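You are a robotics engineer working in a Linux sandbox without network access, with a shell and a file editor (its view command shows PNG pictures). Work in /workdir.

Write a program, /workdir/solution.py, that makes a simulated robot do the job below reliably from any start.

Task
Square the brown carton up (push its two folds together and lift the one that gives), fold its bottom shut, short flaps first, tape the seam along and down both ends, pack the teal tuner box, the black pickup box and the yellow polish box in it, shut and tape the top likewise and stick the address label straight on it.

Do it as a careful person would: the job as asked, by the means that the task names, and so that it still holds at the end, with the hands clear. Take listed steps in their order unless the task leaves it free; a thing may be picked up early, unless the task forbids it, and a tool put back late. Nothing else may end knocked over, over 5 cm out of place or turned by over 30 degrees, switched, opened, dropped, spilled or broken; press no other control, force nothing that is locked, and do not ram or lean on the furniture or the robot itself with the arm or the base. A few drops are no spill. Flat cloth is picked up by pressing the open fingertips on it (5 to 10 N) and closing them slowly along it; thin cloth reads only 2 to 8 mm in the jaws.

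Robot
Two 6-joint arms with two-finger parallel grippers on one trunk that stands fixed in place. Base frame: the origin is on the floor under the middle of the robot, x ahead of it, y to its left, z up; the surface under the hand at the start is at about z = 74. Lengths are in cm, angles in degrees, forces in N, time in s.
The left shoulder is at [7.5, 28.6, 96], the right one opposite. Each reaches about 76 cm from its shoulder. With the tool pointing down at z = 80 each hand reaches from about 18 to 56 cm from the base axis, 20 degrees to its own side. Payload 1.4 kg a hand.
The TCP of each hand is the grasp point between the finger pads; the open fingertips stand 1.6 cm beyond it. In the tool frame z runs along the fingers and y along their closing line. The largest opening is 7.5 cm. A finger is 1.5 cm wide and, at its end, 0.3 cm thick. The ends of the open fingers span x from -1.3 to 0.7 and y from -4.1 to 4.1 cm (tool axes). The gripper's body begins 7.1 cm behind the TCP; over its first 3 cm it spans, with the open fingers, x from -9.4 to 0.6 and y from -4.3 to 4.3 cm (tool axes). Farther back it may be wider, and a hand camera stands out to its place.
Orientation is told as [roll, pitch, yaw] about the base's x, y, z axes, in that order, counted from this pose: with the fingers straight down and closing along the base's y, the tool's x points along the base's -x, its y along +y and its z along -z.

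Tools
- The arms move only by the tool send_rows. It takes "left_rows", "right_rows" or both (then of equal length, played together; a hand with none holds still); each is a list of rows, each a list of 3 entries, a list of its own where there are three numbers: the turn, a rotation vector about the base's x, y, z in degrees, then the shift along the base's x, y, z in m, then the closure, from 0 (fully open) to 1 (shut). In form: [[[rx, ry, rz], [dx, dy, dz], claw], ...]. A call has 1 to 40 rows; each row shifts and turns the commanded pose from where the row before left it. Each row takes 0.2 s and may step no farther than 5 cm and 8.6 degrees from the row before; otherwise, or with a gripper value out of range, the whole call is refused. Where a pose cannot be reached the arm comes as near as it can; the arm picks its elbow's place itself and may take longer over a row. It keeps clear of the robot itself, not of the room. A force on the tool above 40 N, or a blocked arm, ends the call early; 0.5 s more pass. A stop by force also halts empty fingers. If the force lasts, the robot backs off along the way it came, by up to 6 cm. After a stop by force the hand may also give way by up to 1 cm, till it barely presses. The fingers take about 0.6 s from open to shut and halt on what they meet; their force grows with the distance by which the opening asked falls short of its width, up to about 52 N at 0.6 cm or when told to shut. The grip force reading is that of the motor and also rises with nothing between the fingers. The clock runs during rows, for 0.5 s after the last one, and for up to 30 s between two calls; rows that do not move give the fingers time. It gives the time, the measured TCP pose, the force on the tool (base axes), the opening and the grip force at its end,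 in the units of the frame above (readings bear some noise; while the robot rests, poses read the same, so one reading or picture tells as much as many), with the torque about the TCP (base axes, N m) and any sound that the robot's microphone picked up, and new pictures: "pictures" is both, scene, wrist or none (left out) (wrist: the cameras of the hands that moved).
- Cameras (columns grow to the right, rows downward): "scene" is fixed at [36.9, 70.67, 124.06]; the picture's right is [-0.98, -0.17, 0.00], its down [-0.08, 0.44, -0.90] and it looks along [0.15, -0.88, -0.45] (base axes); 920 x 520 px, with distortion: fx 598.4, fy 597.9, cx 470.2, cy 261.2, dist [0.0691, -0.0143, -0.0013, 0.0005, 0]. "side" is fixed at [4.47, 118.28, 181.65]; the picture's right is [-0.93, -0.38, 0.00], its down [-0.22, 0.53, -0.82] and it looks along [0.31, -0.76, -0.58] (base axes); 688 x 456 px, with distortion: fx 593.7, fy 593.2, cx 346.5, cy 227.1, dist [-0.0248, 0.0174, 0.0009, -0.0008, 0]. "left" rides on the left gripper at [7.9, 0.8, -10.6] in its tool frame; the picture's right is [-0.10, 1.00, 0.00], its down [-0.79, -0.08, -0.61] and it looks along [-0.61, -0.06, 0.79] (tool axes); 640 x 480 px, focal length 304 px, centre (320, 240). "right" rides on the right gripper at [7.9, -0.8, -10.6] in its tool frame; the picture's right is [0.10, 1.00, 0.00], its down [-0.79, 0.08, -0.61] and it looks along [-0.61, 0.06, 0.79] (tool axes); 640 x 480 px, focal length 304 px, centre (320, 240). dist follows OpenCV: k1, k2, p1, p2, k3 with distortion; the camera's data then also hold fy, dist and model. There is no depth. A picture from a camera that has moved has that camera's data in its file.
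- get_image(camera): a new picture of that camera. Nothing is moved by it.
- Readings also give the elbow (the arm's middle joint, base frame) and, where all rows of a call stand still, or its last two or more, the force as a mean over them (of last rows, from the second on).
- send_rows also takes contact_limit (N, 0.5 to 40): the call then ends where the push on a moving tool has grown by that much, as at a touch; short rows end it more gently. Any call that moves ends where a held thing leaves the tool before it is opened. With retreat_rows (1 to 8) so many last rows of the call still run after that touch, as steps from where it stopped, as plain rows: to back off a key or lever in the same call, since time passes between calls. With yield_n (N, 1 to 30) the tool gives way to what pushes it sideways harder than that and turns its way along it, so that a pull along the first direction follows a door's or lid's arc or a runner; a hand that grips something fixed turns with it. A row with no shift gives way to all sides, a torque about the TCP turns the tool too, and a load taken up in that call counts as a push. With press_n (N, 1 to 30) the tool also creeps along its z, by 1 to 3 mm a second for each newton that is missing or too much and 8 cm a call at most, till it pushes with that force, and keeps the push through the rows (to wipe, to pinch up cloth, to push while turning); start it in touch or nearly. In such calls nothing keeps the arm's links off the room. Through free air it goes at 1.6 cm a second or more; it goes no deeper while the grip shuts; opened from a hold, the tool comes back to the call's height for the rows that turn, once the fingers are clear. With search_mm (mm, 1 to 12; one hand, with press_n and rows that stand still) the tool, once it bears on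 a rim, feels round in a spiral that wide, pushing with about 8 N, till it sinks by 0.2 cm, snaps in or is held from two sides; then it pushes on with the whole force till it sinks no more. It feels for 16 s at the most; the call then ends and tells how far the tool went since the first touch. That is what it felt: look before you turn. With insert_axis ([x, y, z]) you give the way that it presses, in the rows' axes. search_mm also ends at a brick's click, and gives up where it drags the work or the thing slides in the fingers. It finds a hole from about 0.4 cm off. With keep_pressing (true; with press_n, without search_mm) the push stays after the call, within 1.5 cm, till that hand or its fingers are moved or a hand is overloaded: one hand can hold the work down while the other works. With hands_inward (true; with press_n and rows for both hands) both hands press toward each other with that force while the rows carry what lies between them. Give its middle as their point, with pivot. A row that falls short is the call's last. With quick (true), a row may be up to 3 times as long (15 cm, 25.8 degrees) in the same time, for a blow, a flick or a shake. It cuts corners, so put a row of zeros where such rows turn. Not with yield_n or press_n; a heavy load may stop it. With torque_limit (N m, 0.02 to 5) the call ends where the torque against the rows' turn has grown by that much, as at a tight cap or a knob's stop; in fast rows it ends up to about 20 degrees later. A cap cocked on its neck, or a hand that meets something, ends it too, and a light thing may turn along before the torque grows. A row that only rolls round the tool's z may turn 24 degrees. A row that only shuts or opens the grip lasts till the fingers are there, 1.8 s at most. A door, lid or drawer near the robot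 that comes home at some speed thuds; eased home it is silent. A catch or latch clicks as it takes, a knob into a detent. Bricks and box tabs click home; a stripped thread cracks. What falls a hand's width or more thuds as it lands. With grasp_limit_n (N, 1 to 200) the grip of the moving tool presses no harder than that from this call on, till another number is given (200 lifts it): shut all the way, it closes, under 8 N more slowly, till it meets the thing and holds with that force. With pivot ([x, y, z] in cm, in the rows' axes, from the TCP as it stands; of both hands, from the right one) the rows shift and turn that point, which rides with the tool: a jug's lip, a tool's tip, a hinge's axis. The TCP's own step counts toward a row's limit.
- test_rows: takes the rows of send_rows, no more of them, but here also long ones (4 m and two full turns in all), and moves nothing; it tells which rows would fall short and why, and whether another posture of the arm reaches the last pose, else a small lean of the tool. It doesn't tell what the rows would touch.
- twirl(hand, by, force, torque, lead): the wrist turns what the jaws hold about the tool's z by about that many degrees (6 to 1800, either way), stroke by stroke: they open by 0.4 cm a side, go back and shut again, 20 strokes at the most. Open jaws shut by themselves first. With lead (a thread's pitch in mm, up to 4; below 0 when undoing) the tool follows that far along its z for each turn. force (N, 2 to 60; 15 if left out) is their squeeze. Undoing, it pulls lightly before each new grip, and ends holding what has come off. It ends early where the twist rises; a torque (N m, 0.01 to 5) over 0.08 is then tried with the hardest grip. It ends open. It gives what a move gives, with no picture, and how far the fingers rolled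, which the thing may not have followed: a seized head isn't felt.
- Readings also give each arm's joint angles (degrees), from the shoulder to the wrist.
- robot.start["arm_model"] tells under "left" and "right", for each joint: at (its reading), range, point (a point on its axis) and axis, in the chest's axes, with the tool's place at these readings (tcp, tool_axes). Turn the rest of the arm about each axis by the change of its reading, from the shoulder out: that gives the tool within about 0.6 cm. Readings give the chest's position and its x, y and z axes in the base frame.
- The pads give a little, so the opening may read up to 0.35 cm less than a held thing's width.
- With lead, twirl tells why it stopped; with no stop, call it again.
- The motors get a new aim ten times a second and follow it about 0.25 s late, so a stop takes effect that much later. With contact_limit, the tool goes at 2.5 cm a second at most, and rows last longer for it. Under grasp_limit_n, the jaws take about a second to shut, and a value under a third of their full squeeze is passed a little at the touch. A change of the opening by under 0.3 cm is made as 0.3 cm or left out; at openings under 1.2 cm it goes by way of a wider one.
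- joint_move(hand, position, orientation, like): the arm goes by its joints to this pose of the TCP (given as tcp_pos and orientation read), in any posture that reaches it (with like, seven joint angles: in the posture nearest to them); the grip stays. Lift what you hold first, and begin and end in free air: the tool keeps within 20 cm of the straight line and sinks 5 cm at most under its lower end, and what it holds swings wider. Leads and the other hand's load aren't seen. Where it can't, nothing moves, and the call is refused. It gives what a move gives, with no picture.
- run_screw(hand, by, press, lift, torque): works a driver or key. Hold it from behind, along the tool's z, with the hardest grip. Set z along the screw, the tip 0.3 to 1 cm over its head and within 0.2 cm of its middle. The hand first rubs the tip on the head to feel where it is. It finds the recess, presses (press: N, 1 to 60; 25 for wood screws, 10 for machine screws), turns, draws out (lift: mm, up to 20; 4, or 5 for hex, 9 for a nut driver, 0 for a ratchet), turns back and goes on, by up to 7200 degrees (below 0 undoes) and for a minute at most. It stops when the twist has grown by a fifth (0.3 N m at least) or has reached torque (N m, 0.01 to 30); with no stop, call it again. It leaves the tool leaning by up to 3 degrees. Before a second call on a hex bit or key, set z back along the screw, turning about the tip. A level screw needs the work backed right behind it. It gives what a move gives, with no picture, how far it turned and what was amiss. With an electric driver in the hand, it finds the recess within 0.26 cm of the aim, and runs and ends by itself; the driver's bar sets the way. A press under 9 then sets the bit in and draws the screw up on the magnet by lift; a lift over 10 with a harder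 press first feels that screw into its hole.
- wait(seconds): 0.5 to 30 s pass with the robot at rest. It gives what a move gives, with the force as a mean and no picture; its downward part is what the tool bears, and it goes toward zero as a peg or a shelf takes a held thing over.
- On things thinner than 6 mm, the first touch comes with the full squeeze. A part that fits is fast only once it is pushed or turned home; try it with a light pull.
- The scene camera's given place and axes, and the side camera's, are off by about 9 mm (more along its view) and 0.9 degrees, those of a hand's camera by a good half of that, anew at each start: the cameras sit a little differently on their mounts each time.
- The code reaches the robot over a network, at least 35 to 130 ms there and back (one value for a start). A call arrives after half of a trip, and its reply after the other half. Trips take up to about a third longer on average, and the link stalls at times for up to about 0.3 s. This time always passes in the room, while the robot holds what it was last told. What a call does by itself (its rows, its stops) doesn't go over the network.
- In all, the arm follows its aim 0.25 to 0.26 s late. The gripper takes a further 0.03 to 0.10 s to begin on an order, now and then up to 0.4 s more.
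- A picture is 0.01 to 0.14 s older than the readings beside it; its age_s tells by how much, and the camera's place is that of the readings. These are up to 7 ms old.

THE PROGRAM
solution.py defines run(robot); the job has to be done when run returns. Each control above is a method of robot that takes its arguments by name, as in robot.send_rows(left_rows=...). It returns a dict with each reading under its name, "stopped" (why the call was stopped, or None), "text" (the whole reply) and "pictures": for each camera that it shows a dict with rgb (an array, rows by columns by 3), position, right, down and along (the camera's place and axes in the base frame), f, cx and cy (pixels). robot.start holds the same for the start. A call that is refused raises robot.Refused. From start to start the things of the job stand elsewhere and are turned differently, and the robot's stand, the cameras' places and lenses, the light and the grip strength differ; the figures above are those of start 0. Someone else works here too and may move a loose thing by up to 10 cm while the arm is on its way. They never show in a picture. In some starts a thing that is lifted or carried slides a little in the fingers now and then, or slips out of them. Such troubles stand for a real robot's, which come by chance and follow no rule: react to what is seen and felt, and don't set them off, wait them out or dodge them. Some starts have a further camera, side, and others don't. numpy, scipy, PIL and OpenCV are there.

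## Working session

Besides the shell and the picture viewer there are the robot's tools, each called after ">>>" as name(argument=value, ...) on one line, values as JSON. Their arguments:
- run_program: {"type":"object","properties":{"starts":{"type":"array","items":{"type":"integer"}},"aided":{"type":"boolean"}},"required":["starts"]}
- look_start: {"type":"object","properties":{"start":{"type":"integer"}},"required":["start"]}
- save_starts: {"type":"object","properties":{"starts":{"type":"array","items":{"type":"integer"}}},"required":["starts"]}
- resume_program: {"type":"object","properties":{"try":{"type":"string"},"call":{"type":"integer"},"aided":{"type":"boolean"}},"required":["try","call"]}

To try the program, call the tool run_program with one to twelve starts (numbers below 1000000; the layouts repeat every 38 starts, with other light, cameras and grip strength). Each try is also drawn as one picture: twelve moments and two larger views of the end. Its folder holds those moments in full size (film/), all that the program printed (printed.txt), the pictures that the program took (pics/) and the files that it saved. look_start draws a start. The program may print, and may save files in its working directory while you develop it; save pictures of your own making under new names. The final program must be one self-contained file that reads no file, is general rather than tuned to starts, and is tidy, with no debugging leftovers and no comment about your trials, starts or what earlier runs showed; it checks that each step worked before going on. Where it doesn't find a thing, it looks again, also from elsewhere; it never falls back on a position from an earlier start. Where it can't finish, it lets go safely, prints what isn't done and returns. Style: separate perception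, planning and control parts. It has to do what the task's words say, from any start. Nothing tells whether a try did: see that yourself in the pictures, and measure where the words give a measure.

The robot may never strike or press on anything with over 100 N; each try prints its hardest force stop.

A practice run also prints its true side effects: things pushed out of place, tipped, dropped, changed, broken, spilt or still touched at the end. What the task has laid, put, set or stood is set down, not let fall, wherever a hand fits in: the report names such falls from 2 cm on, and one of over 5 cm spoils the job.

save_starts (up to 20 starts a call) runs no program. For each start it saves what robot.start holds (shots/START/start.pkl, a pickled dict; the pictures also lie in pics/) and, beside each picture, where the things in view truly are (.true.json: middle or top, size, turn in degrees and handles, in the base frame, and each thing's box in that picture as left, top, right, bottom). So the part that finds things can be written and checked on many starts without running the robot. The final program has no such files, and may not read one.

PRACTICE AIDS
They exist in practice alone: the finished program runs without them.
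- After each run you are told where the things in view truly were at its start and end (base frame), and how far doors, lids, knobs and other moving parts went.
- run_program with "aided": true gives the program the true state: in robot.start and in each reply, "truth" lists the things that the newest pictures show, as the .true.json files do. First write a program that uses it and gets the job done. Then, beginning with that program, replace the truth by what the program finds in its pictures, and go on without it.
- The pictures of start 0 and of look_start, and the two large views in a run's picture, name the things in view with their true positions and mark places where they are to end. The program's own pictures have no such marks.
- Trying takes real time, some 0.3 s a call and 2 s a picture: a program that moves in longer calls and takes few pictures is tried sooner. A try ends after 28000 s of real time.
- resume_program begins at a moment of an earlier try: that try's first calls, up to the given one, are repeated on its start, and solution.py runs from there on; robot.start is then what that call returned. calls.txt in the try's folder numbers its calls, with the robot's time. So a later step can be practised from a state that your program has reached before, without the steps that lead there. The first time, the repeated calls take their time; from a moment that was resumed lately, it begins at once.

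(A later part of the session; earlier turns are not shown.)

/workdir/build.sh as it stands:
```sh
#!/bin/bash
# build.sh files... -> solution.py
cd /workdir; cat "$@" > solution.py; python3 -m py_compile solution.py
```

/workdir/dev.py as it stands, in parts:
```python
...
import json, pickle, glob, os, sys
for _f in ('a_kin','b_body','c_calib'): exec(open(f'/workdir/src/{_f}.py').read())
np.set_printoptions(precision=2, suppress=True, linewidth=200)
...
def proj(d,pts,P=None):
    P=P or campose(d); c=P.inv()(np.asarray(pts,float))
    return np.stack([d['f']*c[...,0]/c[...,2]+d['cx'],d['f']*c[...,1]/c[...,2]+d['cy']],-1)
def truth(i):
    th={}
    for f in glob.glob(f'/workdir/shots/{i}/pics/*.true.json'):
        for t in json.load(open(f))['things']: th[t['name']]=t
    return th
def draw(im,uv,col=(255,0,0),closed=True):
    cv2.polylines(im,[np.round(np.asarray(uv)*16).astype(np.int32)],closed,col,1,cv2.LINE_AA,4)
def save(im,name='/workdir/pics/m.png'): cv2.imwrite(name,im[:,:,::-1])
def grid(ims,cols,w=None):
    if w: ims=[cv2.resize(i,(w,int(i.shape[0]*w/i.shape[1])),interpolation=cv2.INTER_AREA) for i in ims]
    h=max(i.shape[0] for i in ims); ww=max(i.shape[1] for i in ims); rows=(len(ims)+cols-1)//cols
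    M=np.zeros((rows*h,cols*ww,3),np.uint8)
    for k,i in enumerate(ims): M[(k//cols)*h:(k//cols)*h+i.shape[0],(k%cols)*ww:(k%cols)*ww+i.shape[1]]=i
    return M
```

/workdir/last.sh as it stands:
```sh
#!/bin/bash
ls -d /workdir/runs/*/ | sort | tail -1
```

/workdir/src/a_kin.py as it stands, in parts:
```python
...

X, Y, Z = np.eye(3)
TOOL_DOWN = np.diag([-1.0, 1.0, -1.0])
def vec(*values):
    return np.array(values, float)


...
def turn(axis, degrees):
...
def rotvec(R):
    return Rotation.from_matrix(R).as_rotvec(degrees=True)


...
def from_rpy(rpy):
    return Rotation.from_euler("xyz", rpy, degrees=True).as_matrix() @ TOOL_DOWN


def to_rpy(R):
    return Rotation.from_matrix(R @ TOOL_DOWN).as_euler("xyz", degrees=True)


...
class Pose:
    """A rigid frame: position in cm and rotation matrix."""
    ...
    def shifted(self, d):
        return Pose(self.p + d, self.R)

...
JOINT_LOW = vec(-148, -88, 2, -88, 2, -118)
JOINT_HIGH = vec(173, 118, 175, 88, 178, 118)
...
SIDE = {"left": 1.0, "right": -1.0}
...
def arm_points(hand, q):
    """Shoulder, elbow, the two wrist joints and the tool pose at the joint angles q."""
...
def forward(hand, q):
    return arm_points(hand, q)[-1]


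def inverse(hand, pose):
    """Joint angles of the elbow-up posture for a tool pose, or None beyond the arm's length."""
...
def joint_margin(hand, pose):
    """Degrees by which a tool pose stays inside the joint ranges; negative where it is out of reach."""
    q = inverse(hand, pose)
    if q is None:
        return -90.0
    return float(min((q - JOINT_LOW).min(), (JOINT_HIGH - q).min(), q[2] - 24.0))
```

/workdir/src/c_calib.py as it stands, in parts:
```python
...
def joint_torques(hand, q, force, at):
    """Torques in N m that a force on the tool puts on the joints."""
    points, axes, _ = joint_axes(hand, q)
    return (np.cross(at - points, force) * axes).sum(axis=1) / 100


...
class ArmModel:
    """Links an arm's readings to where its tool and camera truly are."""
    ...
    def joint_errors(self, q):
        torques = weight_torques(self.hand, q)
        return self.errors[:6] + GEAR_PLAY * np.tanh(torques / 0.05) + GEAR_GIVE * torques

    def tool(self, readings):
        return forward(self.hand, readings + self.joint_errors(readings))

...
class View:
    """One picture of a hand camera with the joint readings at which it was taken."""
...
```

```bash
cd /workdir; cat > src/b_body.py <<'E'


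# ---------------------------------------------------------------- the robot's shape

FINGER_SECTIONS = ((1.6, -1.3, 0.25), (-0.8, -3.0, 0.63), (-3.5, -5.6, 1.6), (-5.3, -7.9, 2.3), (-6.6, -9.5, 2.4))
FINGER_OUTLINE = np.array([(x, side * depth, z, side / 2) for z, low, thick in FINGER_SECTIONS
                           for x in (low, 0.7) for depth in (0.0, thick) for side in (-1, 1)])
HOUSING = np.array(
    [(x, y, z) for x in (-9.4, -4.4, 0.6) for y in (-4.3, 0.0, 4.3) for z in (-7.1, -10.1)]
    + [(-4.4 + 3 * math.cos(a), 3 * math.sin(a), z) for a in np.arange(8) * math.pi / 4 for z in (-13.0, -16.5, -20.0)]
    + [(x, y, z) for x, z in ((9.6, -11.0), (8.3, -9.5), (8.3, -12.6), (6.8, -11.0), (3.0, -11.0)) for y in (-1.8, 1.8)])
HAND_BULK = np.array([(-6.5, 0, -8.6, 4.6), (-2.0, 0, -8.6, 4.6), (-4.4, 0, -14, 3.5), (8.3, 0, -11, 2.3), (4, 0, -11, 2)])
FINGER_BULK = np.array([(-0.5, side * 0.2, 0.5, 1.3, side / 2) for side in (-1, 1)]
                       + [(x, side, -3.8, 2.2, side / 2) for x in (-1.0, -4.5) for side in (-1, 1)])
FULL_GAP = 7.5
FINGERTIP = vec(-0.3, 0.0, 1.6)


class Block:
    """An oriented box: the pose of its middle and its size."""

    def __init__(self, pose, size):
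        self.pose = pose
        self.size = np.array(size, float)

    def corners(self):
        return self.pose(np.array(list(itertools.product((-0.5, 0.5), repeat=3))) * self.size)

    def distances(self, points):
        """Signed distances of points."""
        d = np.abs((points - self.pose.p) @ self.pose.R) - self.size / 2
        return np.sqrt((np.maximum(d, 0) ** 2).sum(axis=-1)) + np.minimum(d.max(axis=-1), 0)


class Posture:
    """An arm at given joint angles: its outline, and balls that fill it."""

    def __init__(self, hand, q, gap, load=None):
        self.hand, self.q = hand, q
        shoulder, elbow, wrist, centre, self.tool = arm_points(hand, q)
        link = turn(Z, -SIDE[hand] * q[0]) @ turn(Y, q[1] + q[2] + q[3])
        links = np.array([(*centre, 3.3), (*(centre - link[:, 0] * 6.0), 3.3), (*wrist, 4.0)]
                         + [(*(wrist + (elbow - wrist) * t), 3.2) for t in (0.25, 0.5, 0.75, 1.0)])
        fingers = FINGER_OUTLINE[:, :3] + np.outer(FINGER_OUTLINE[:, 3], Y * gap)
        points = self.tool(np.vstack([fingers, HOUSING]))
        hand_balls = np.vstack([HAND_BULK, FINGER_BULK[:, :4] + np.outer(FINGER_BULK[:, 4], (0, gap, 0, 0))])
        load = np.zeros((0, 4)) if load is None else load
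        hand_balls, load = (np.column_stack([self.tool(b[:, :3]), b[:, 3]]) for b in (hand_balls, load))
        self.upper_arm = np.array([(*(shoulder + (elbow - shoulder) * t), 4.0) for t in np.linspace(-0.2, 1, 8)])
        self.outline = np.vstack([np.column_stack([points, np.zeros(len(points))]), links, load])
        self.front = np.vstack([hand_balls, load])
        self.bulk = np.vstack([self.front, links, self.upper_arm])


def ball_gap(some, others):
    between = np.linalg.norm(some[:, None, :3] - others[None, :, :3], axis=-1)
    return float((between - some[:, None, 3] - others[None, :, 3]).min())
E
cat > src/f_plan.py <<'E'


# ---------------------------------------------------------------- planning: room for the arms

class Trouble(Exception):
    """A step could not be done."""


class Room:
    """The obstacles round the arms, and free ways between them."""

    def __init__(self):
        self.blocks = {"shelf": Block(Pose((-2, 0, 86)), (37, 120, 7)), "trunk": Block(Pose((0, 0, 100)), (12, 12, 120)),
                       "table": Block(Pose((60, 0, TABLE_Z - 20)), (200, 200, 40))}
        self.random = np.random.default_rng(0)

    def clearance(self, posture, other=None, ignore=(), skip=0):
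        """Least distance of an arm from the obstacles, itself and the other arm; skip leaves out finger points."""
        balls = posture.outline[skip:]
        gaps = [(block.distances(balls[:, :3]) - balls[:, 3]).min() for name, block in self.blocks.items() if name not in ignore]
        gaps.append(ball_gap(posture.front, posture.upper_arm) - 1.5)
        if other is not None:
            gaps.append(ball_gap(posture.bulk, other.bulk) - 0.5)
        return float(min(gaps))

    def ease(self, hand, poses, gap, other=None, load=None, ignore=(), skip=0):
        """How well an arm takes all of these poses: its clearance in cm, or less where a joint nears its end."""
        worst = min(min(joint_margin(hand, pose) for pose in poses) / 5, 8.0)
        for pose in poses if worst > 0 else ():
            worst = min(worst, self.clearance(Posture(hand, inverse(hand, pose), gap, load), other, ignore, skip))
        return worst

    def route(self, hand, start, goal, gap, other=None, load=None, ignore=()):
        """Joint angles of the corners of a free way from start to goal."""
        def room_at(q):
            return self.clearance(Posture(hand, q, gap, load), other, ignore)

        ends = [(q, room_at(q) - 0.2) for q in (start, goal)]

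        def free(a, b):
            count = int(np.abs(b - a).max() / 3) + 1
            for k in sorted(range(1, count + 1), key=lambda k: -(k & -k)):
                q = a + (b - a) * k / count
                if room_at(q) < min([2.5] + [have + 0.08 * np.abs(q - end).max() for end, have in ends]):
                    return False
            return True

        if free(start, goal):
            return [goal]
        trees = [[(start, None)], [(goal, None)]]
        for attempt in range(1500):
            spread = 15 + attempt / 8
            target = start + (goal - start) * self.random.random() + self.random.normal(size=6) * spread
            target = np.clip(target, np.maximum(JOINT_LOW + 4, (-90, -50, 30, -90, 0, -120)), np.minimum(JOINT_HIGH - 4, 130))
            joins = []
            for tree in trees:
                node = min(tree, key=lambda item: np.linalg.norm(item[0] - target))
                if not free(node[0], target):
                    target_near = node[0] + (target - node[0]) * 0.3
                    if free(node[0], target_near):
                        tree.append((target_near, node))
                    continue
                tree.append((target, node))
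                joins.append(tree[-1])
            if len(joins) == 2:
                return self.shortened(self.branch(joins[0])[::-1] + self.branch(joins[1])[1:], free)[1:]
        raise Trouble(f"no free way for the {hand} arm")

    @staticmethod
    def branch(node):
        return [node[0]] + (Room.branch(node[1]) if node[1] else [])

    @staticmethod
    def shortened(way, free):
        for _ in range(5):
            k = 1
            while k < len(way) - 1:
                nearer = (2 * way[k] + way[k - 1] + way[k + 1]) / 4
                if free(way[k - 1], way[k + 1]):
                    del way[k]
                    continue
                if free(way[k - 1], nearer) and free(nearer, way[k + 1]):
                    way[k] = nearer
                k += 1
        return way
E
cat > src/g_ctl.py <<'E'


# ---------------------------------------------------------------- control: moving the arms

JOINT_STIFFNESS = vec(330, 380, 400, 20, 14, 14)
OTHER = {"left": "right", "right": "left"}
OPEN, SHUT = 0.0, 1.0


class Aim:
    """Where a tool is to be, and with what force one of its points is to push there."""

    def __init__(self, pose, push=(0, 0, 0), point=FINGERTIP):
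        self.pose, self.push, self.point = pose, np.array(push, float), np.array(point, float)

    def toward(self, other, s):
        point = self.point + s * (other.point - self.point)
        pose = self.pose.toward(other.pose, s)
        place = self.pose(self.point) + s * (other.pose(other.point) - self.pose(self.point))
        return Aim(Pose(place - pose.R @ point, pose.R), self.push + s * (other.push - self.push), point)


class Arms:
    """Moves both arms in true coordinates, by way of their models."""

    def __init__(self, robot, room):
        self.robot, self.room, self.reply = robot, room, robot.start
        self.models = {hand: ArmModel(hand) for hand in SIDE}
        self.claw = {hand: 1 - self.gap(hand) / FULL_GAP for hand in SIDE}
        self.load = {hand: None for hand in SIDE}
        self.command, self.aim, self.trim = {}, {}, {}
        for hand in SIDE:
            self.rebase(hand)

    def rebase(self, hand):
        """Takes the place where an arm stands as its command."""
        self.command[hand] = Pose(self.reply[hand + "_tcp_pos"], from_rpy(self.reply[hand + "_orientation"]))
        self.aim[hand], self.trim[hand] = Aim(self.pose(hand)), np.zeros(6)

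    def recalibrate(self, models):
        self.models = models
        for hand in SIDE:
            self.aim[hand] = Aim(models[hand].tool(inverse(hand, self.command[hand])))

    def readings(self, hand):
        return np.delete(np.array(self.reply[hand + "_joint angles"], float), 2)

    def pose(self, hand):
        return self.models[hand].tool(self.readings(hand))

    def gap(self, hand):
        return float(self.reply[hand + "_finger_gap"])

    def force(self, hand):
        return np.array(self.reply[hand + "_force"], float)

    def posture(self, hand):
        return Posture(hand, inverse(hand, self.pose(hand)), self.gap(hand), self.load[hand])

    def command_for(self, hand, aim):
        q = inverse(hand, aim.pose)
        if q is not None:
            strain = np.degrees(joint_torques(hand, q, aim.push, aim.pose(aim.point)) / JOINT_STIFFNESS)
            q = q - self.models[hand].joint_errors(q) + strain + self.trim[hand]
        if q is None or min((q - JOINT_LOW).min(), (JOINT_HIGH - q).min()) < 0.5:
            raise Trouble(f"a place is out of the {hand} arm's reach")
        return forward(hand, q)

    def play(self, tracks, claws=None, **options):
        """Plays lists of aims, one aim a row. Returns whether all rows ran."""
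        self.claw.update(claws or {})
        commands = {hand: [self.command[hand]] + [self.command_for(hand, aim) for aim in track] for hand, track in tracks.items()}
        rows = {hand: [] for hand in tracks}
        for k in range(len(next(iter(tracks.values())))):
            steps = {hand: (poses[k + 1].p - poses[k].p, rotvec(poses[k + 1].R @ poses[k].R.T)) for hand, poses in commands.items()}
            parts = int(max(max(np.linalg.norm(shift) / 4.8, np.linalg.norm(spin) / 8.3) for shift, spin in steps.values())) + 1
            for hand, (shift, spin) in steps.items():
                rows[hand] += [[(spin / parts).tolist(), (shift / parts / 100).tolist(), float(self.claw[hand])]] * parts
        count = len(next(iter(rows.values())))
        calls = math.ceil(count / 40)
        for k in range(calls):
            part = slice(k * count // calls, (k + 1) * count // calls)
            self.reply = self.robot.send_rows(**{hand + "_rows": rows[hand][part] for hand in rows}, **options)
            if self.reply["stopped"] or "out of reach" in self.reply["text"]:
                for hand in tracks:
                    self.rebase(hand)
                return False
        for hand, track in tracks.items():
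            self.command[hand], self.aim[hand] = commands[hand][-1], track[-1]
        return True

    def move(self, goals, pace=2.5, claws=None, rest=0, **options):
        """Moves along straight lines through a pose or aim, or a list of them, for each hand; pace is in cm a row."""
        goals = {hand: [g if isinstance(g, Aim) else Aim(g) for g in (goal if isinstance(goal, list) else [goal])]
                 for hand, goal in goals.items()}
        tracks = {hand: [self.aim[hand]] for hand in goals}
        for k in range(max(map(len, goals.values()))):
            legs = {hand: (tracks[hand][-1], aims[min(k, len(aims) - 1)]) for hand, aims in goals.items()}
            length = max(max(a.pose.gap(b.pose)[0], a.pose.gap(b.pose)[1] / 3, np.linalg.norm(a.push - b.push) / 5)
                         for a, b in legs.values())
            count = max(1, math.ceil(length / pace))
            for hand, (a, b) in legs.items():
                tracks[hand] += [a.toward(b, (n + 1) / count) for n in range(count)]
        return self.play({hand: track[1:] + track[-1:] * rest for hand, track in tracks.items()}, claws, **options)

    def grip(self, hand, claw, **options):
        return self.play({hand: [self.aim[hand]] * 2}, {hand: claw}, **options)

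    def travel(self, hand, goal, claw=None, ignore=(), pace=4.0):
        """Takes one arm to a pose by a free way."""
        if joint_margin(hand, goal) < 1:
            raise Trouble(f"a place is out of the {hand} arm's reach")
        for _ in range(2):
            way = [inverse(hand, self.aim[hand].pose)]
            gap = max(self.gap(hand), 0 if claw is None else FULL_GAP * (1 - claw))
            way += self.room.route(hand, way[0], inverse(hand, goal), gap, self.posture(OTHER[hand]), self.load[hand], ignore)
            track = []
            for a, b in zip(way, way[1:]):
                shift, spin = forward(hand, a).gap(forward(hand, b))
                count = math.ceil(max(shift * 1.1, spin / 1.9, np.abs(b - a).max() / 2) / pace + 0.01)
                track += [Aim(forward(hand, a + (b - a) * (n + 1) / count)) for n in range(count)]
            self.trim[hand] = np.zeros(6)
            if self.play({hand: track}, None if claw is None else {hand: claw}):
                return
        raise Trouble(f"the {hand} arm was stopped on its way")

    def settle(self, *hands, within=0.1):
        """Makes up for the joints' friction till free fingertips rest at their aims."""
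        for _ in range(3):
            off = [hand for hand in hands if np.linalg.norm(self.pose(hand)(FINGERTIP) - self.aim[hand].pose(FINGERTIP)) > within]
            if not off:
                return
            for hand in off:
                miss = inverse(hand, self.aim[hand].pose) - inverse(hand, self.pose(hand))
                self.trim[hand] = np.clip(self.trim[hand] + 0.8 * miss, -1.5, 1.5)
            self.play({hand: [self.aim[hand]] for hand in off})

    def look(self, hand):
        picture = self.robot.get_image(camera=hand)["pictures"][hand]
        return View(hand, picture, self.readings(hand), self.models[hand])
E
cat > src/x_dev.py <<'E'


# ---- development helpers (not part of the final program)
import time, pickle
np.set_printoptions(precision=2, suppress=True, linewidth=200)
_LOG = open("log.txt", "w")
def log(*a):
    print(*[round(float(x), 2) if isinstance(x, (float, np.floating)) else x for x in a], file=_LOG, flush=True)
CAL35 = {"left": [1.088,0.943,-0.416,-1.325,-0.392,0.213,-0.312,-0.087,-0.202,0.361,0.111,0.015], "right": [-0.478,0.852,0.146,0.735,1.228,-4.6,0.071,0.222,0.133,0.118,0.19,-0.146]}
CAL12 = {"left": [0.497,0.579,-0.098,0.394,0.824,-0.568,-0.343,0.342,-0.008,0.246,0.058,-0.092], "right": [0.081,0.661,-0.345,0.974,0.356,-2.313,-0.094,0.115,-0.538,0.677,0.497,-0.072]}
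class Spy:
    def __init__(s, robot):
        s.robot, s.start, s.Refused, s.n, s.truth, s.arms, s.wall = robot, robot.start, robot.Refused, 0, {}, None, None
        s.take(robot.start)
    def take(s, r):
        for t in r.get("truth", []) or []:
            s.truth[t["name"]] = t
            if t["name"].endswith("wall"): s.wall = round(180 - t["now"], 1) if "back" in t["name"] else t["now"]
    def get_image(s, **k):
        r = s.robot.get_image(**k); s.n += 1; s.take(r); return r
    def joint_move(s, **k):
        r = s.robot.joint_move(**k); s.n += 1; return r
    def test_rows(s, **k):
        s.n += 1; return s.robot.test_rows(**k)
    def wait(s, **k):
        s.n += 1; return s.robot.wait(**k)
    def send_rows(s, **k):
        r = s.robot.send_rows(**k); s.n += 1; s.take(r)
        for h in SIDE:
            if h + "_rows" in k:
                P = s.arms.models[h].tool(np.delete(np.array(r[h + "_joint angles"], float), 2))
                log(f"#{s.n} t{r['t']:.0f} {h[0]} tip", P(FINGERTIP), to_rpy(P.R).round(0), "F", np.round(r[h + "_force"]), "gap", r[h + "_finger_gap"], r["stopped"] or "")
        extra = [l[:200] for l in r["text"].split("\n") if l and not l.startswith(("t:", "left_", "right_", "chest", "left joints", "right joints", "truth", "stops so far"))]
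        if extra: log("    ", extra)
        return r
    def state(s, cam="scene", gun=False):
        if cam: s.get_image(camera=cam)
        T = s.truth; c = T.get("brown carton", {})
        log("   carton", c.get("centre"), c.get("yaw"), c.get("tilt"), "wall", s.wall, "B", [T.get(f"brown carton {w} bottom flap", {}).get("now") for w in ("left", "right", "front", "back")], "T", [T.get(f"brown carton {w} top flap", {}).get("now") for w in ("left", "right", "front", "back")])
        if gun and "red tape gun" in T: k = T["red tape gun"]; log("    gun", k["centre"], k["yaw"], k["tilt"], k.get("handles"))
def dev_rig(robot, cal=CAL35, sync=True):
    spy = Spy(robot); room = Room(); arms = Arms(spy, room); spy.arms = arms
    if sync:
        for h in SIDE:
            arms.reply = spy.joint_move(hand=h, position=list(arms.reply[h + "_tcp_pos"]), orientation=list(arms.reply[h + "_orientation"]), like=list(arms.reply[h + "_joint angles"]))
    if cal: arms.recalibrate({h: ArmModel(h, cal[h]) for h in SIDE})
    return spy, room, arms
def blocks35(room):
    room.blocks["leaflet"] = Block(Pose((66.5, 0, 74), turn(Y, 25)) @ Pose((2, 0, 16)), (4, 50, 34))
    room.blocks["gun"] = Block(Pose((48.9, 27.2, 76.9), turn(Z, 5)), (30.7, 12.5, 5.8))
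    room.blocks["feeder"] = Block(Pose((65, -33, 77.7), turn(Z, -90)), (12, 15, 7.6))
    room.blocks["teal"] = Block(Pose((42.6, -37.8, 76), turn(Z, 83)), (11, 5.5, 4))
    room.blocks["black"] = Block(Pose((34.5, -32, 75.7), turn(Z, -90)), (11.5, 5, 3.5))
    room.blocks["yellow"] = Block(Pose((48.4, -27.3, 75.7), turn(Z, 3)), (8.5, 4, 3.5))
E
grep -n "TABLE_Z" src/*.py | head -3; sed -i 's/^X, Y, Z = np.eye(3)$/X, Y, Z = np.eye(3)\nTABLE_Z = 74.0/' src/a_kin.py
python3 - <<'E'
import pickle,glob,json
d=pickle.load(open('/workdir/runs/030_start35/calib.pkl','rb'))
names=set(t['name'] for x in d for t in x['truth'] or [])
print(names)
E
ls runs; tail -12 runs/021_start35/log.txt; tail -4 runs/021_start35/calls.txt; grep -h "carton" runs/021_start35/printed.txt | tail -5 | cut -c1-1500
```

```text
src/f_plan.py:14:                       "table": Block(Pose((60, 0, TABLE_Z - 20)), (200, 200, 40))}
{'brown carton right top flap', 'brown carton back bottom flap', 'brown carton back wall', 'brown carton left top flap', 'black pickup box', 'brown carton back top flap', 'address label', 'green pickup base', 'brown carton left bottom flap', 'brown carton inside', 'red tape gun', 'wound coil', 'brown carton right wall', 'brown carton left wall', 'leaflet', 'brown carton front bottom flap', 'yellow polish box', 'grey bar magnet', 'brown carton right bottom flap', 'teal tuner box', 'brown carton front top flap', 'label feeder', 'brown carton'}
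003_start1
004_start35
005_start35
006_start35
007_start35
008_start35
009_start35
010_start35
011_start35
012_start35
013_start35
014_start35
015_start35
016_start35
017_start35
018_start35
019_start35
020_start35
021_start35
022_start35
023_start35
024_start35
025_start35
026_start35
027_start35
028_start35
029_start35
030_start12
030_start35
   carton [46.0, -9.8, 74.2] -92.0 0 wall 126.3 B [0.0, -0.0, 0.2, 0.0] T [1.3, -0.0, 0.0, 0.0]
#9 t37.4  r at [45.47 -4.89 88.32] [ -3. -23.   0.] err [0.08 0.06 0.52] [-0.2 -0.2  0.7] F [-5.6, -5.3, 7.8] gap 7.49 
   carton [46.0, -9.8, 74.2] -92.0 0 wall 135.0 B [0.0, -0.0, 0.2, 0.0] T [1.3, -0.0, 0.0, 0.0]
#10 t38.6  r at [45.39 -3.32 87.79] [ -4. -23.   1.] err [-0.   -0.48  1.8 ] [-1.3 -0.8  1.3] F [-6.0, -5.1, 28.4] gap 7.44 
   carton [46.0, -9.6, 75.6] -92.0 7 wall 135.1 B [0.0, -0.0, 0.2, 0.0] T [1.3, -0.0, 0.0, 0.0]
#11 t39.7  r at [45.52 -3.27 88.64] [ -6. -24.   3.] err [ 0.13 -1.71  4.12] [-3.3 -2.   1.7] F [-1.1, -1.3, 16.7] gap 7.44 stopped in row 2 (right hand): the force on the tool passed its limit at 46 N (the readings are from after the stop); the commanded pose is now the measured one
     ['stopped in row 2 (right hand): the force on the tool passed its limit at 46 N (the readings are from after the stop); the commanded pose is now the me']
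   carton [46.1, -9.6, 75.5] -92.0 7 wall 135.0 B [0.0, -0.0, 0.2, 0.0] T [1.3, -0.0, 0.0, 0.0]
#12 t42.2  r at [ 45.74 -13.09  89.95] [ -1. -23.  -2.] err [ 0.06  1.13 -1.1 ] [ 2.3  0.5 -0.3] F [-0.8, 1.3, 0.9] gap 7.49 
   carton [46.3, -15.4, 74.2] -91.0 0 wall 125.5 B [0.0, 0.1, 0.2, 0.0] T [1.3, -0.0, 0.0, 0.0]
#13 t43.2  r at [ 45.42 -14.73  93.74] [ -2. -22.  -1.] err [-0.26  0.49 -1.31] [ 1.1  1.4 -0.1] F [-0.7, 0.6, -2.2] gap 7.49 
   carton [46.3, -15.2, 74.2] -91.0 0 wall 93.8 B [0.0, 0.1, 0.2, 0.0] T [1.3, -0.0, 0.0, 0.0]
27 38.6 s send_rows
28 39.7 s send_rows
29 42.2 s send_rows
30 43.2 s send_rows
```

```bash
cd /workdir; cat /tmp/top.py | head -40; python3 - <<'E'
import glob,json
fs=sorted(glob.glob('/workdir/runs/021_start35/pics/*'))
print(fs[-6:])
E
```

```text
exec(open('/workdir/dev.py').read())
import sys
ims=[]
S=3.4
for i in map(int,sys.argv[1:]):
    st=pickle.load(open(f'shots/{i}/start.pkl','rb'))
    ys,xs=np.meshgrid(np.arange(55,-55,-1/S),np.arange(90,10,-1/S))
    pts=np.stack([xs,ys,0*xs+74],-1); im=np.zeros(xs.shape+(3,),np.uint8)
    for cam in ('left','right','side','scene'):
        if cam not in st['pictures'] or cam in('left','right'): continue
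        d=st['pictures'][cam]; uv=proj(d,pts).astype(np.float32); H,W=d['rgb'].shape[:2]
        ok=(uv[...,0]>0)&(uv[...,0]<W-1)&(uv[...,1]>0)&(uv[...,1]<H-1)&(campose(d).inv()(pts)[...,2]>0)
        im[ok]=cv2.remap(d['rgb'],uv[...,0],uv[...,1],cv2.INTER_LINEAR)[ok]
    px=lambda p:np.stack([(55-p[...,1])*S,(90-p[...,0])*S],-1)
    for n,t in truth(i).items():
        if 'size' in t and 'centre' in t:
            P=Pose(t['centre'],turn(Z,t['yaw'])); a,b=t['size'][0]/2,t['size'][1]/2
            c=np.array([(-a,-b,0),(a,-b,0),(a,b,0),(-a,b,0)]) if n!='brown carton' else np.array([(-11,-13,0),(27,-13,0),(27,13,0),(-11,13,0)])
            draw(im,px(P(c)),(0,0,255))
    for x in range(20,90,10): cv2.line(im,(0,int((90-x)*S)),(12,int((90-x)*S)),(0,255,0),1); cv2.putText(im,str(x),(14,int((90-x)*S)+4),0,0.35,(0,255,0))
    cv2.drawMarker(im,tuple(px(vec(45,0,0)).astype(int)),(255,0,0),0,12)
    cv2.putText(im,str(i),(340,15),0,0.5,(0,255,0))
    ims.append(im)
save(grid(ims,5))
['/workdir/runs/021_start35/pics/036_right.json', '/workdir/runs/021_start35/pics/036_right.png', '/workdir/runs/021_start35/pics/037_scene.json', '/workdir/runs/021_start35/pics/037_scene.png', '/workdir/runs/021_start35/pics/038_scene.json', '/workdir/runs/021_start35/pics/038_scene.png']
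```

```bash
cd /workdir; grep -h carton runs/027_start35/log.txt runs/028_start35/log.txt runs/029_start35/log.txt | cut -c1-130; python3 - <<'E'
import pickle
d=pickle.load(open('/workdir/runs/030_start35/calib.pkl','rb'))
T={t['name']:t for x in d for t in x['truth'] or []}
for k,t in T.items():
    if k in('leaflet',) or 'right' in k or 'inside' in k: print({a:b for a,b in t.items() if a!='box'})
E
```

```text
   carton [44.4, 3.2, 74.2] -123.0 0 wall 87.1 B [0.0, 1.2, 0.9, 0.0] T [1.3, -0.0, None, 0.0]
   carton [42.5, 4.6, 77.6] -123.0 16 wall 84.0 B [0.0, 1.2, 0.9, 0.0] T [1.3, -0.0, None, 0.0]
   carton [40.8, 6.0, 82.0] -123.0 37 wall 83.0 B [0.0, 1.2, 0.9, 0.0] T [1.3, -0.0, None, 0.0]
   carton [39.2, 7.3, 84.8] -123.0 54 wall 82.5 B [0.0, 1.2, 0.9, 0.0] T [1.3, -0.0, None, 0.0]
   carton [39.4, 7.4, 85.1] -123.0 57 wall 82.0 B [0.0, 1.2, 0.9, 0.0] T [1.3, -0.0, None, 0.0]
   carton [38.8, 7.7, 84.4] -123.0 56 wall 82.4 B [0.0, 1.2, 0.9, 0.0] T [1.2, -0.0, None, 0.0]
   carton [38.9, 7.0, 74.2] -102.0 0 wall 82.5 B [0.0, 1.0, 0.9, 0.3] T [1.2, -0.0, 1.2, 0.0]
   carton [44.1, 3.3, 74.2] -123.0 0 wall 88.3 B [0.0, 1.2, 0.9, 0.0] T [1.3, -0.0, None, 0.0]
   carton [43.8, 4.0, 75.4] -120.0 6 wall 86.4 B [0.0, 1.2, 0.9, 0.0] T [1.3, -0.0, None, 0.0]
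   carton [42.1, 5.4, 78.7] -120.0 21 wall 84.2 B [0.1, 1.2, 0.9, 0.0] T [1.3, -0.0, None, 0.0]
   carton [46.0, 5.5, 74.2] -107.0 0 wall 79.7 B [0.2, 1.2, 0.9, 0.1] T [1.2, -0.0, None, 0.0]
   carton [46.0, 5.5, 74.2] -107.0 0 wall 79.7 B [0.2, 1.2, 0.9, 0.1] T [1.2, -0.0, None, 0.0]
   carton [46.0, 5.5, 74.2] -107.0 0 wall 79.7 B [0.2, 1.2, 0.9, 0.1] T [1.2, -0.0, None, 0.0]
   carton [46.0, 5.5, 74.2] -107.0 0 wall 79.7 B [0.2, 1.2, 0.9, 0.1] T [1.2, -0.0, 1.3, 0.0]
{'name': 'brown carton inside', 'top': [42.0, 5.5, 82.3], 'size': [20.8, 14.8], 'yaw': -90.0}
{'name': 'leaflet', 'centre': [76.4, -2.5, 87.3], 'size': [42.0, 19.3, 26.5], 'yaw': -90.0, 'tilt': 0, 'foot_top_z': [74.0, 100.5]}
{'name': 'brown carton right bottom flap', 'centre': [37.8, -13.5, 74.5], 'handles': [[34.5, -10.9, 74.4]], 'moves': 'turns', 'axis': [0.0, 1.0, -0.03], 'pivot': [41.8, -13.5, 74.5], 'now': -0.0, 'shut_open': [90.0, 0.0]}
{'name': 'brown carton right wall', 'centre': [46.5, -13.5, 74.5], 'moves': 'turns', 'axis': [-1.0, 0.0, 0.0], 'pivot': [46.5, -5.5, 74.3], 'now': 2.0, 'shut_open': [90.0, 0.0]}
{'name': 'brown carton right top flap', 'centre': [55.2, -13.5, 74.5], 'handles': [[58.5, -13.5, 74.5]], 'moves': 'turns', 'axis': [0.0, -1.0, 0.03], 'pivot': [51.2, -13.5, 74.5], 'now': -0.0, 'shut_open': [90.0, 0.0]}
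```

```bash
cd /workdir; sed -i "s/for _f in ('a_kin','b_body','c_calib')/for _f in ('a_kin','b_body','c_calib','f_plan','g_ctl')/" dev.py; cat > /tmp/clamp.py <<'E'
exec(open('/workdir/dev.py').read())
import time
room=Room()
def cp(h,A,lean,tilt,twist):
    s=SIDE[h]; R=A.R@turn(Y,-tilt)@turn(X,-s*lean)@TOOL_DOWN@turn(Z,s*twist)
    tips=np.array([(x,y,1.6) for x in(-1.3,.7) for y in(-.25,.25)])
    pt=tips[np.argmin(s*(tips@R.T)@A.R[:,1])]
    return Pose(A(0,s*11.33,0)-R@pt,R)
for x in (29,33,38,44,50):
  for psi in (0,-15,-30):
    out=[]
    for h in SIDE:
        best=[]
        for lean in (30,40,50):
          for tilt in (-30,-15,0,15,30,45):
            for tw in (-60,-35,-15,15,35,60):
                w=9
                for z in (81.5,88,94):
                    A=Pose((x,0,z),turn(Z,psi)); room.blocks['c']=Block(A,(30,22.66,30))
                    w=min(w,room.ease(h,[cp(h,A,lean,tilt,tw)],0,skip=16))
                    if w<0: break
                best.append((round(w,1),round(min(joint_margin(h,cp(h,Pose((x,0,z),turn(Z,psi)),lean,tilt,tw)) for z in (81.5,94))),lean,tilt,tw))
        best.sort(reverse=True); out.append(best[:2])
    print(x,psi,out)
E
time python3 /tmp/clamp.py
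```

```text
29 0 [[(3.5, 34, 50, 0, -60), (3.5, 33, 50, -15, -60)], [(3.5, 34, 50, 0, -60), (3.5, 33, 50, -15, -60)]]
29 -15 [[(3.5, 36, 50, 15, -60), (3.5, 34, 50, 30, -60)], [(3.5, 19, 50, -15, -60), (3.4, 28, 50, -30, -60)]]
29 -30 [[(3.5, 32, 50, 30, -60), (3.5, 26, 50, 45, -60)], [(2.4, 16, 40, -30, -35), (2.3, 20, 40, -30, -15)]]
33 0 [[(3.5, 38, 50, 0, -60), (3.5, 34, 50, 15, -60)], [(3.5, 38, 50, 0, -60), (3.5, 34, 50, 15, -60)]]
33 -15 [[(3.5, 36, 50, 15, -60), (3.5, 34, 50, 30, -60)], [(3.5, 28, 50, -15, -60), (3.5, 20, 50, 0, -60)]]
33 -30 [[(3.5, 31, 50, 30, -60), (3.5, 26, 50, 45, -60)], [(3.2, 18, 50, -30, -35), (3.1, 21, 50, -30, -15)]]
38 0 [[(3.5, 39, 50, 15, -60), (3.5, 38, 50, 0, -60)], [(3.5, 39, 50, 15, -60), (3.5, 38, 50, 0, -60)]]
38 -15 [[(3.5, 33, 50, 30, -60), (3.5, 33, 50, 15, -60)], [(3.5, 29, 50, 0, -60), (3.5, 29, 50, -15, -60)]]
38 -30 [[(3.5, 26, 50, 45, -60), (3.5, 22, 50, 30, -60)], [(3.2, 25, 50, -30, -35), (3.2, 23, 50, -15, -35)]]
44 0 [[(3.5, 40, 50, 45, -60), (3.5, 39, 50, 30, -60)], [(3.5, 40, 50, 45, -60), (3.5, 39, 50, 30, -60)]]
44 -15 [[(3.5, 33, 50, 30, -60), (3.5, 30, 50, 45, -60)], [(3.5, 32, 50, 15, -60), (3.5, 30, 50, 30, -60)]]
44 -30 [[(3.5, 25, 50, 45, -60), (3.2, 26, 50, 45, -35)], [(3.2, 31, 50, 0, -35), (3.2, 28, 50, -15, -35)]]
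50 0 [[(3.5, 40, 50, 45, -60), (3.5, 39, 50, 30, -60)], [(3.5, 40, 50, 45, -60), (3.5, 39, 50, 30, -60)]]
50 -15 [[(3.5, 33, 50, 30, -60), (3.5, 30, 50, 45, -60)], [(3.5, 36, 50, 45, -60), (3.5, 36, 50, 30, -60)]]
50 -30 [[(2.4, 19, 40, 45, -35), (2.4, 17, 50, 45, 15)], [(3.5, 20, 50, 45, -60), (3.5, 19, 50, 30, -60)]]
real	0m3.088s
user	0m3.114s
sys	0m0.092s
```

```bash
cd /workdir
cat > b.sh <<'E'
#!/bin/bash
cd /workdir; ./build.sh src/a_kin.py src/b_body.py src/c_calib.py src/f_plan.py src/g_ctl.py src/x_dev.py "$@"
E
chmod +x b.sh
cat > exp/lib1.py <<'E'

TIP_CORNERS = np.array([(x, y, 1.6) for x in (-1.3, 0.7) for y in (-0.25, 0.25)])
def clamp_aim(hand, line, style, out=0.0, force=0.0):
    s = SIDE[hand]; lean, tilt, twist = style
    R = line.R @ turn(Y, -tilt) @ turn(X, -s * lean) @ TOOL_DOWN @ turn(Z, s * twist)
    inward = -s * line.R[:, 1]
    corner = TIP_CORNERS[np.argmax(TIP_CORNERS @ R.T @ inward)]
    return Aim(Pose(line(0, s * (11.33 + out), 0) - R @ corner, R), inward * force, corner)
def carry(spy, room, arms, lines, F=7, pace=1.0, pics=True):
    styles = {}
    for h in SIDE:
        opts = list(itertools.product((42, 50), (-30, -15, 0, 15, 30, 45), (-40, -25)))
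        sc = [room.ease(h, [clamp_aim(h, l, st).pose for l in lines] + [clamp_aim(h, l, st, 3).pose for l in (lines[0], lines[-1])], 0, ignore=("carton",), skip=8) + 0.02 * min(joint_margin(h, clamp_aim(h, l, st).pose) for l in lines) for st in opts]
        styles[h] = opts[int(np.argmax(sc))]; log(h, styles[h], max(sc))
    def both(l, out=0.0, F=0.0): return {h: clamp_aim(h, l, styles[h], out, F) for h in SIDE}
    for h in SIDE: arms.travel(h, both(lines[0], 3)[h].pose, SHUT)
    arms.move(both(lines[0], 0.6), pace=1.2); arms.settle("left", "right")
    arms.move(both(lines[0], -0.1), pace=0.4)
    arms.move(both(lines[0], 0, F), pace=0.5); spy.state()
    for l in lines[1:]:
        arms.move(both(l, 0, F), pace=pace)
        if pics: spy.state()
    arms.move(both(lines[-1], 0), pace=0.7); arms.move(both(lines[-1], 3), pace=1.5); spy.state()
E
cat > exp/e20.py <<'E'
def run(robot):
    spy, room, arms = dev_rig(robot); blocks35(room)
    arms.move({"right": arms.pose("right").shifted(vec(-2, -3, 6))})
    C = Pose((46.3, -15.2, 82.33), turn(Z, -1))
    room.blocks["carton"] = Block(C, (26.3, 22.7, 16.7))
    L = lambda x, y, z, psi: Pose((x, y, z), turn(Z, psi))
    c0 = C(-4.2, 0, -0.8)
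    carry(spy, room, arms, [L(*c0, -1), L(42, -14, 87, -1), L(42, -12, 91, -1), L(42, -10, 93.8, -1), L(43, -2, 93.8, -25), L(43.5, -2, 91.3, -25)])
    spy.state("left"); spy.state("right")
    log(spy.truth)
E
./b.sh exp/lib1.py exp/e20.py
```

```text
(no output)
```

>>> resume_program(try="runs/021_start35", call=30, aided=true)

```text
start 35: the program crashed; ended at 53 s after 6 calls; force stops 0; side effects: none; picture: runs/031_start35/film.png
truly, at the start (base frame, cm): brown carton middle [46.5, 5.5, 74.2], turned -90.0 degrees; teal tuner box middle [42.6, -37.8, 76.0], turned 83.0 degrees; brown carton inside top [42.0, 5.5, 82.3], turned -90.0 degrees; black pickup box middle [34.5, -32.0, 75.7], turned -90.0 degrees; yellow polish box middle [48.4, -27.3, 75.7], turned 3.0 degrees; address label middle [63.5, -33.0, 81.5], turned -90.0 degrees; brown carton front bottom flap middle [37.4, 5.5, 74.2], turned to 0.0 degrees (shut 90.0, open 0.0); brown carton left bottom flap middle [37.8, 8.5, 74.8], turned to 0.0 degrees (shut 90.0, open 0.0); brown carton back bottom flap middle [37.4, -10.5, 75.1], turned to 0.0 degrees (shut 90.0, open 0.0); brown carton left wall middle [46.5, 8.5, 74.8], turned to 2.0 degrees (shut 90.0, open 0.0); brown carton back wall middle [46.5, -10.5, 75.1], turned to 178.0 degrees (shut 90.0, open 0.0); brown carton back top flap middle [55.6, -10.5, 75.1], turned to 0.0 degrees (shut 90.0, open 0.0); brown carton left top flap middle [55.2, 8.5, 74.8], turned to 0.0 degrees (shut 90.0, open 0.0); brown carton front top flap middle [55.6, 5.5, 74.2], turned to 0.0 degrees (shut 90.0, open 0.0); red tape gun middle [48.9, 27.2, 76.9], turned 5.0 degrees; label feeder middle [66.1, -33.0, 77.7], turned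 -90.0 degrees
truly, at the end (base frame, cm): brown carton middle [46.3, -15.2, 74.2], turned -91.0 degrees; teal tuner box middle [42.6, -37.8, 76.0], turned 83.0 degrees; black pickup box middle [34.5, -32.0, 75.7], turned -90.0 degrees; yellow polish box middle [48.5, -28.6, 75.7], turned -1.0 degrees; address label middle [63.5, -33.0, 81.5], turned -90.0 degrees; brown carton left bottom flap middle [37.9, -3.8, 82.4], turned to 0.0 degrees (shut 90.0, open 0.0); brown carton left wall middle [46.6, -4.0, 82.4], turned to 90.0 degrees (shut 90.0, open 0.0); brown carton right top flap middle [54.8, -26.6, 82.3], turned to -0.0 degrees (shut 90.0, open 0.0); brown carton left top flap middle [55.3, -4.3, 82.4], turned to 1.3 degrees (shut 90.0, open 0.0); brown carton right wall middle [46.0, -26.3, 82.4], turned to 90.0 degrees (shut 90.0, open 0.0); brown carton back bottom flap middle [37.2, -14.9, 90.5], turned to 0.0 degrees (shut 90.0, open 0.0); brown carton back wall middle [46.3, -15.2, 90.5], turned to 90.0 degrees (shut 90.0, open 0.0); brown carton back top flap middle [55.5, -15.4, 90.5], turned to 0.0 degrees (shut 90.0, open 0.0); brown carton front bottom flap middle [37.2, -15.0, 74.2], turned to 0.2 degrees (shut 90.0, open 0.0); label feeder middle [66.1, -33.0, 77.7], turned -90.0 degrees; brown carton right bottom flap middle [37.3, -26.1, 82.3], turned to 0.1 degrees (shut 90.0, open 0.0)
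truly, parts that move: brown carton front bottom flap turns from 90 (shut) to 0 (open) degrees: 0 at the start, 0 to 0.2 on the way, 0.2 at the end; brown carton left bottom flap turns from 90 (shut) to 0 (open) degrees: 0 at the start, 0 to 0 on the way, 0 at the end; brown carton back bottom flap turns from 90 (shut) to 0 (open) degrees: 0 at the start, 0 to 0 on the way, 0 at the end; brown carton left wall turns from 90 (shut) to 0 (open) degrees: 2 at the start, 2 to 93.8 on the way, 90 at the end; brown carton back wall turns from 90 (shut) to 0 (open) degrees: 178 at the start, 86.2 to 178 on the way, 90 at the end; brown carton back top flap turns from 90 (shut) to 0 (open) degrees: 0 at the start, 0 to 0 on the way, 0 at the end; brown carton left top flap turns from 90 (shut) to 0 (open) degrees: 0 at the start, 0 to 1.3 on the way, 1.3 at the end; brown carton front top flap turns from 90 (shut) to 0 (open) degrees: 0 at the start, 0 to 0.1 on the way, 0.1 at the end
Traceback (most recent call last):
  File "solution.py", line 687, in run
    carry(spy, room, arms, [L(*c0, -1), L(42, -14, 87, -1), L(42, -12, 91, -1), L(42, -10, 93.8, -1), L(43, -2, 93.8, -25), L(43.5, -2, 91.3, -25)])
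    ~~~~~^^^^^^^^^^^^^^^^^^^^^^^^^^^^^^^^^^^^^^^^^^^^^^^^^^^^^^^^^^^^^^^^^^^^^^^^^^^^^^^^^^^^^^^^^^^^^^^^^^^^^^^^^^^^^^^^^^^^^^^^^^^^^^^^^^^^^^^^^^^
  File "solution.py", line 672, in carry
    for h in SIDE: arms.travel(h, both(lines[0], 3)[h].pose, SHUT)
                   ~~~~~~~~~~~^^^^^^^^^^^^^^^^^^^^^^^^^^^^^^^^^^^^
  File "solution.py", line 587, in travel
    raise Trouble(f"the {hand} arm was stopped on its way")
<run_path>.Trouble: the right arm was stopped on its way
```

```bash
cd /workdir; cut -c1-170 $(./last.sh)log.txt | grep -v '^{'
```

```text
#3 t46 r tip [ 44.09 -19.16  97.19] [ -6. -20.   4.] F [ 1. -0. -2.] gap 7.49 
left (42, 45, -25) 7.55
right (42, 15, -25) 5.21
#4 t49 l tip [42.93 -0.45 81.58] [-54. -26.  19.] F [ 3. -1. -2.] gap 0.0 
#5 t52 r tip [ 55.39 -35.    92.52] [ 40. -16. -22.] F [ 4. -1.  1.] gap 0.0 stopped in row 9 (right hand): the arm was blocked (forearm on something outside); the comman
     ['the right forearm leant on something, up to 38 N', 'hardest press of base, trunk or arm so far: 32 N', 'stopped in row 9 (right hand): the arm was blocked (forearm
#6 t52 r tip [ 54.36 -34.59  90.82] [ 41. -14. -22.] F [ 4. -2.  0.] gap 0.0 stopped in row 3 (right hand): the arm was blocked; the commanded pose is now the measured on
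     ['the right forearm leant on something, up to 13 N', 'hardest press of base, trunk or arm so far: 32 N', 'stopped in row 3 (right hand): the arm was blocked; the com
```

View /workdir/runs/031_start35/film.png

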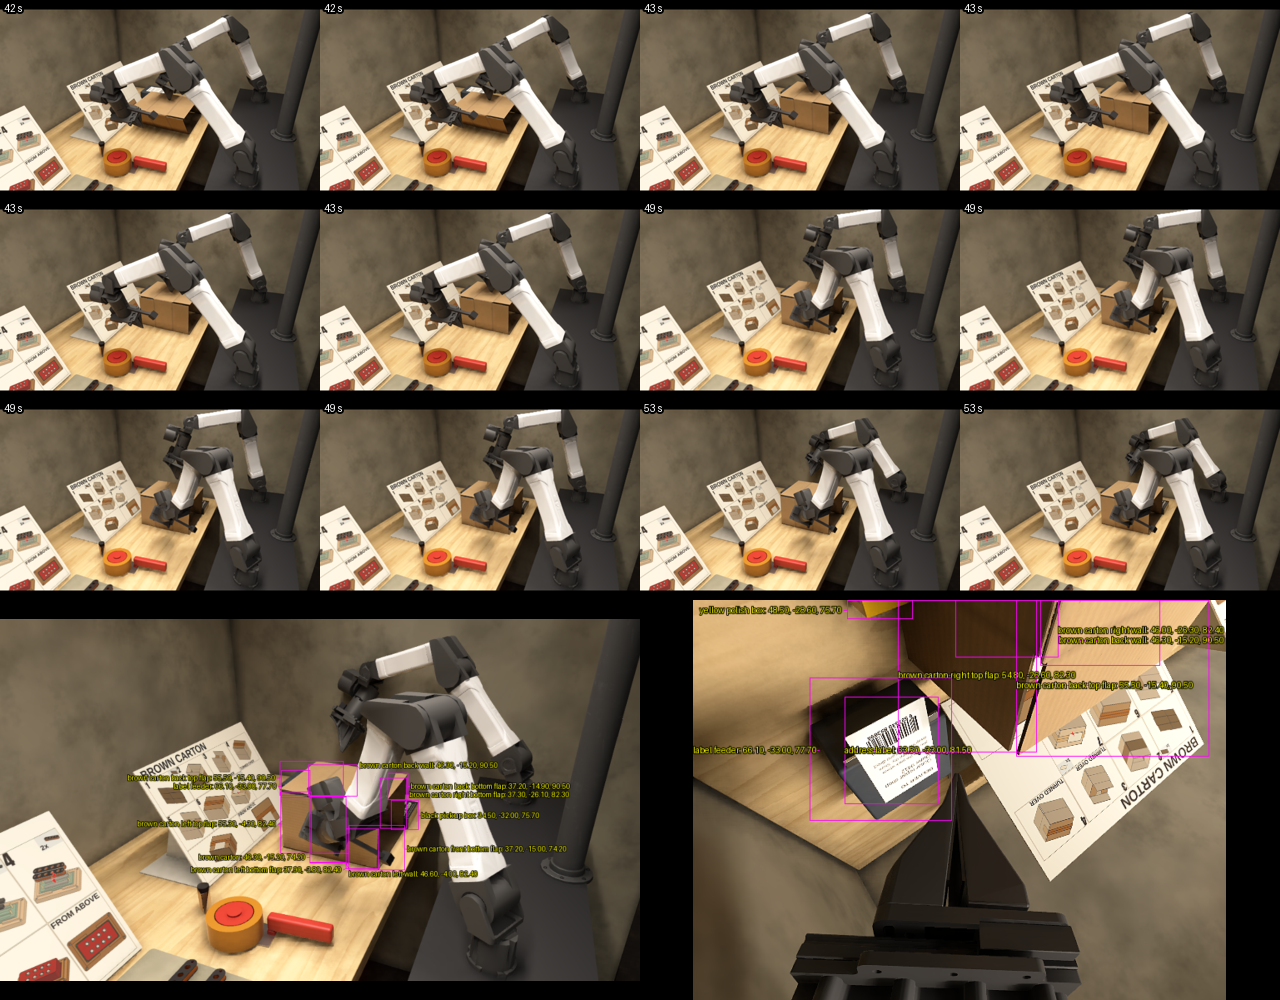

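View /workdir/shots/35/pics/000_side.png

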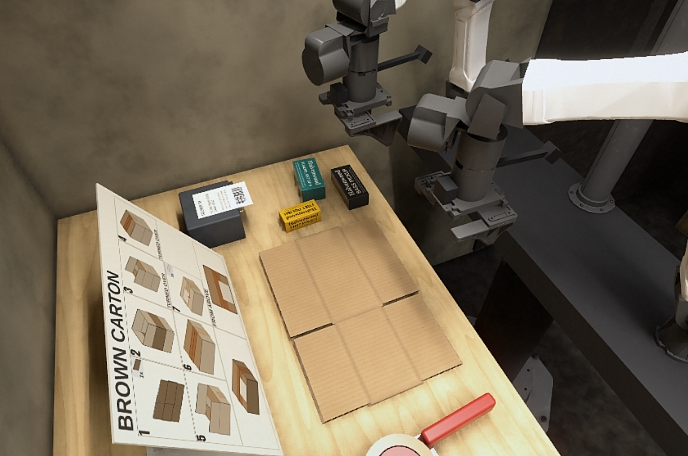

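```bash
cd /workdir; cat > /tmp/w.py <<'E'
exec(open('/workdir/dev.py').read())
R=from_rpy([40,-16,-22]); P=Pose(vec(55.39,-35,92.52)-R@FINGERTIP,R)
ps=Posture('right',inverse('right',P),0); o=ps.outline; k=np.argsort(o[:,1]-o[:,3])[:3]; print(o[k])
d=pickle.load(open('runs/030_start35/full.pkl','rb')); print(type(d), d.keys() if hasattr(d,'keys') else len(d))
ims=[]
for i in range(38):
    st=pickle.load(open(f'shots/{i}/start.pkl','rb'))
    d=st['pictures'].get('side') or st['pictures']['scene']
    im=d['rgb'].copy()
    for y,c in ((-45,(0,255,0)),(-50,(255,0,0)),(-55,(0,0,255))):
        draw(im,proj(d,[(x,y,74) for x in (20,50,90)]),c,False)
    cv2.putText(im,str(i),(5,40),0,1.5,(0,255,0),3); ims.append(cv2.resize(im,(240,150),interpolation=cv2.INTER_AREA))
save(grid(ims,7))
E
python3 /tmp/w.py
```

```text
[[ 56.46 -47.81 108.95   3.3 ]
 [ 51.24 -50.05 108.83   0.  ]
 [ 49.25 -49.97 107.7    0.  ]]
<class 'tuple'> 3
```

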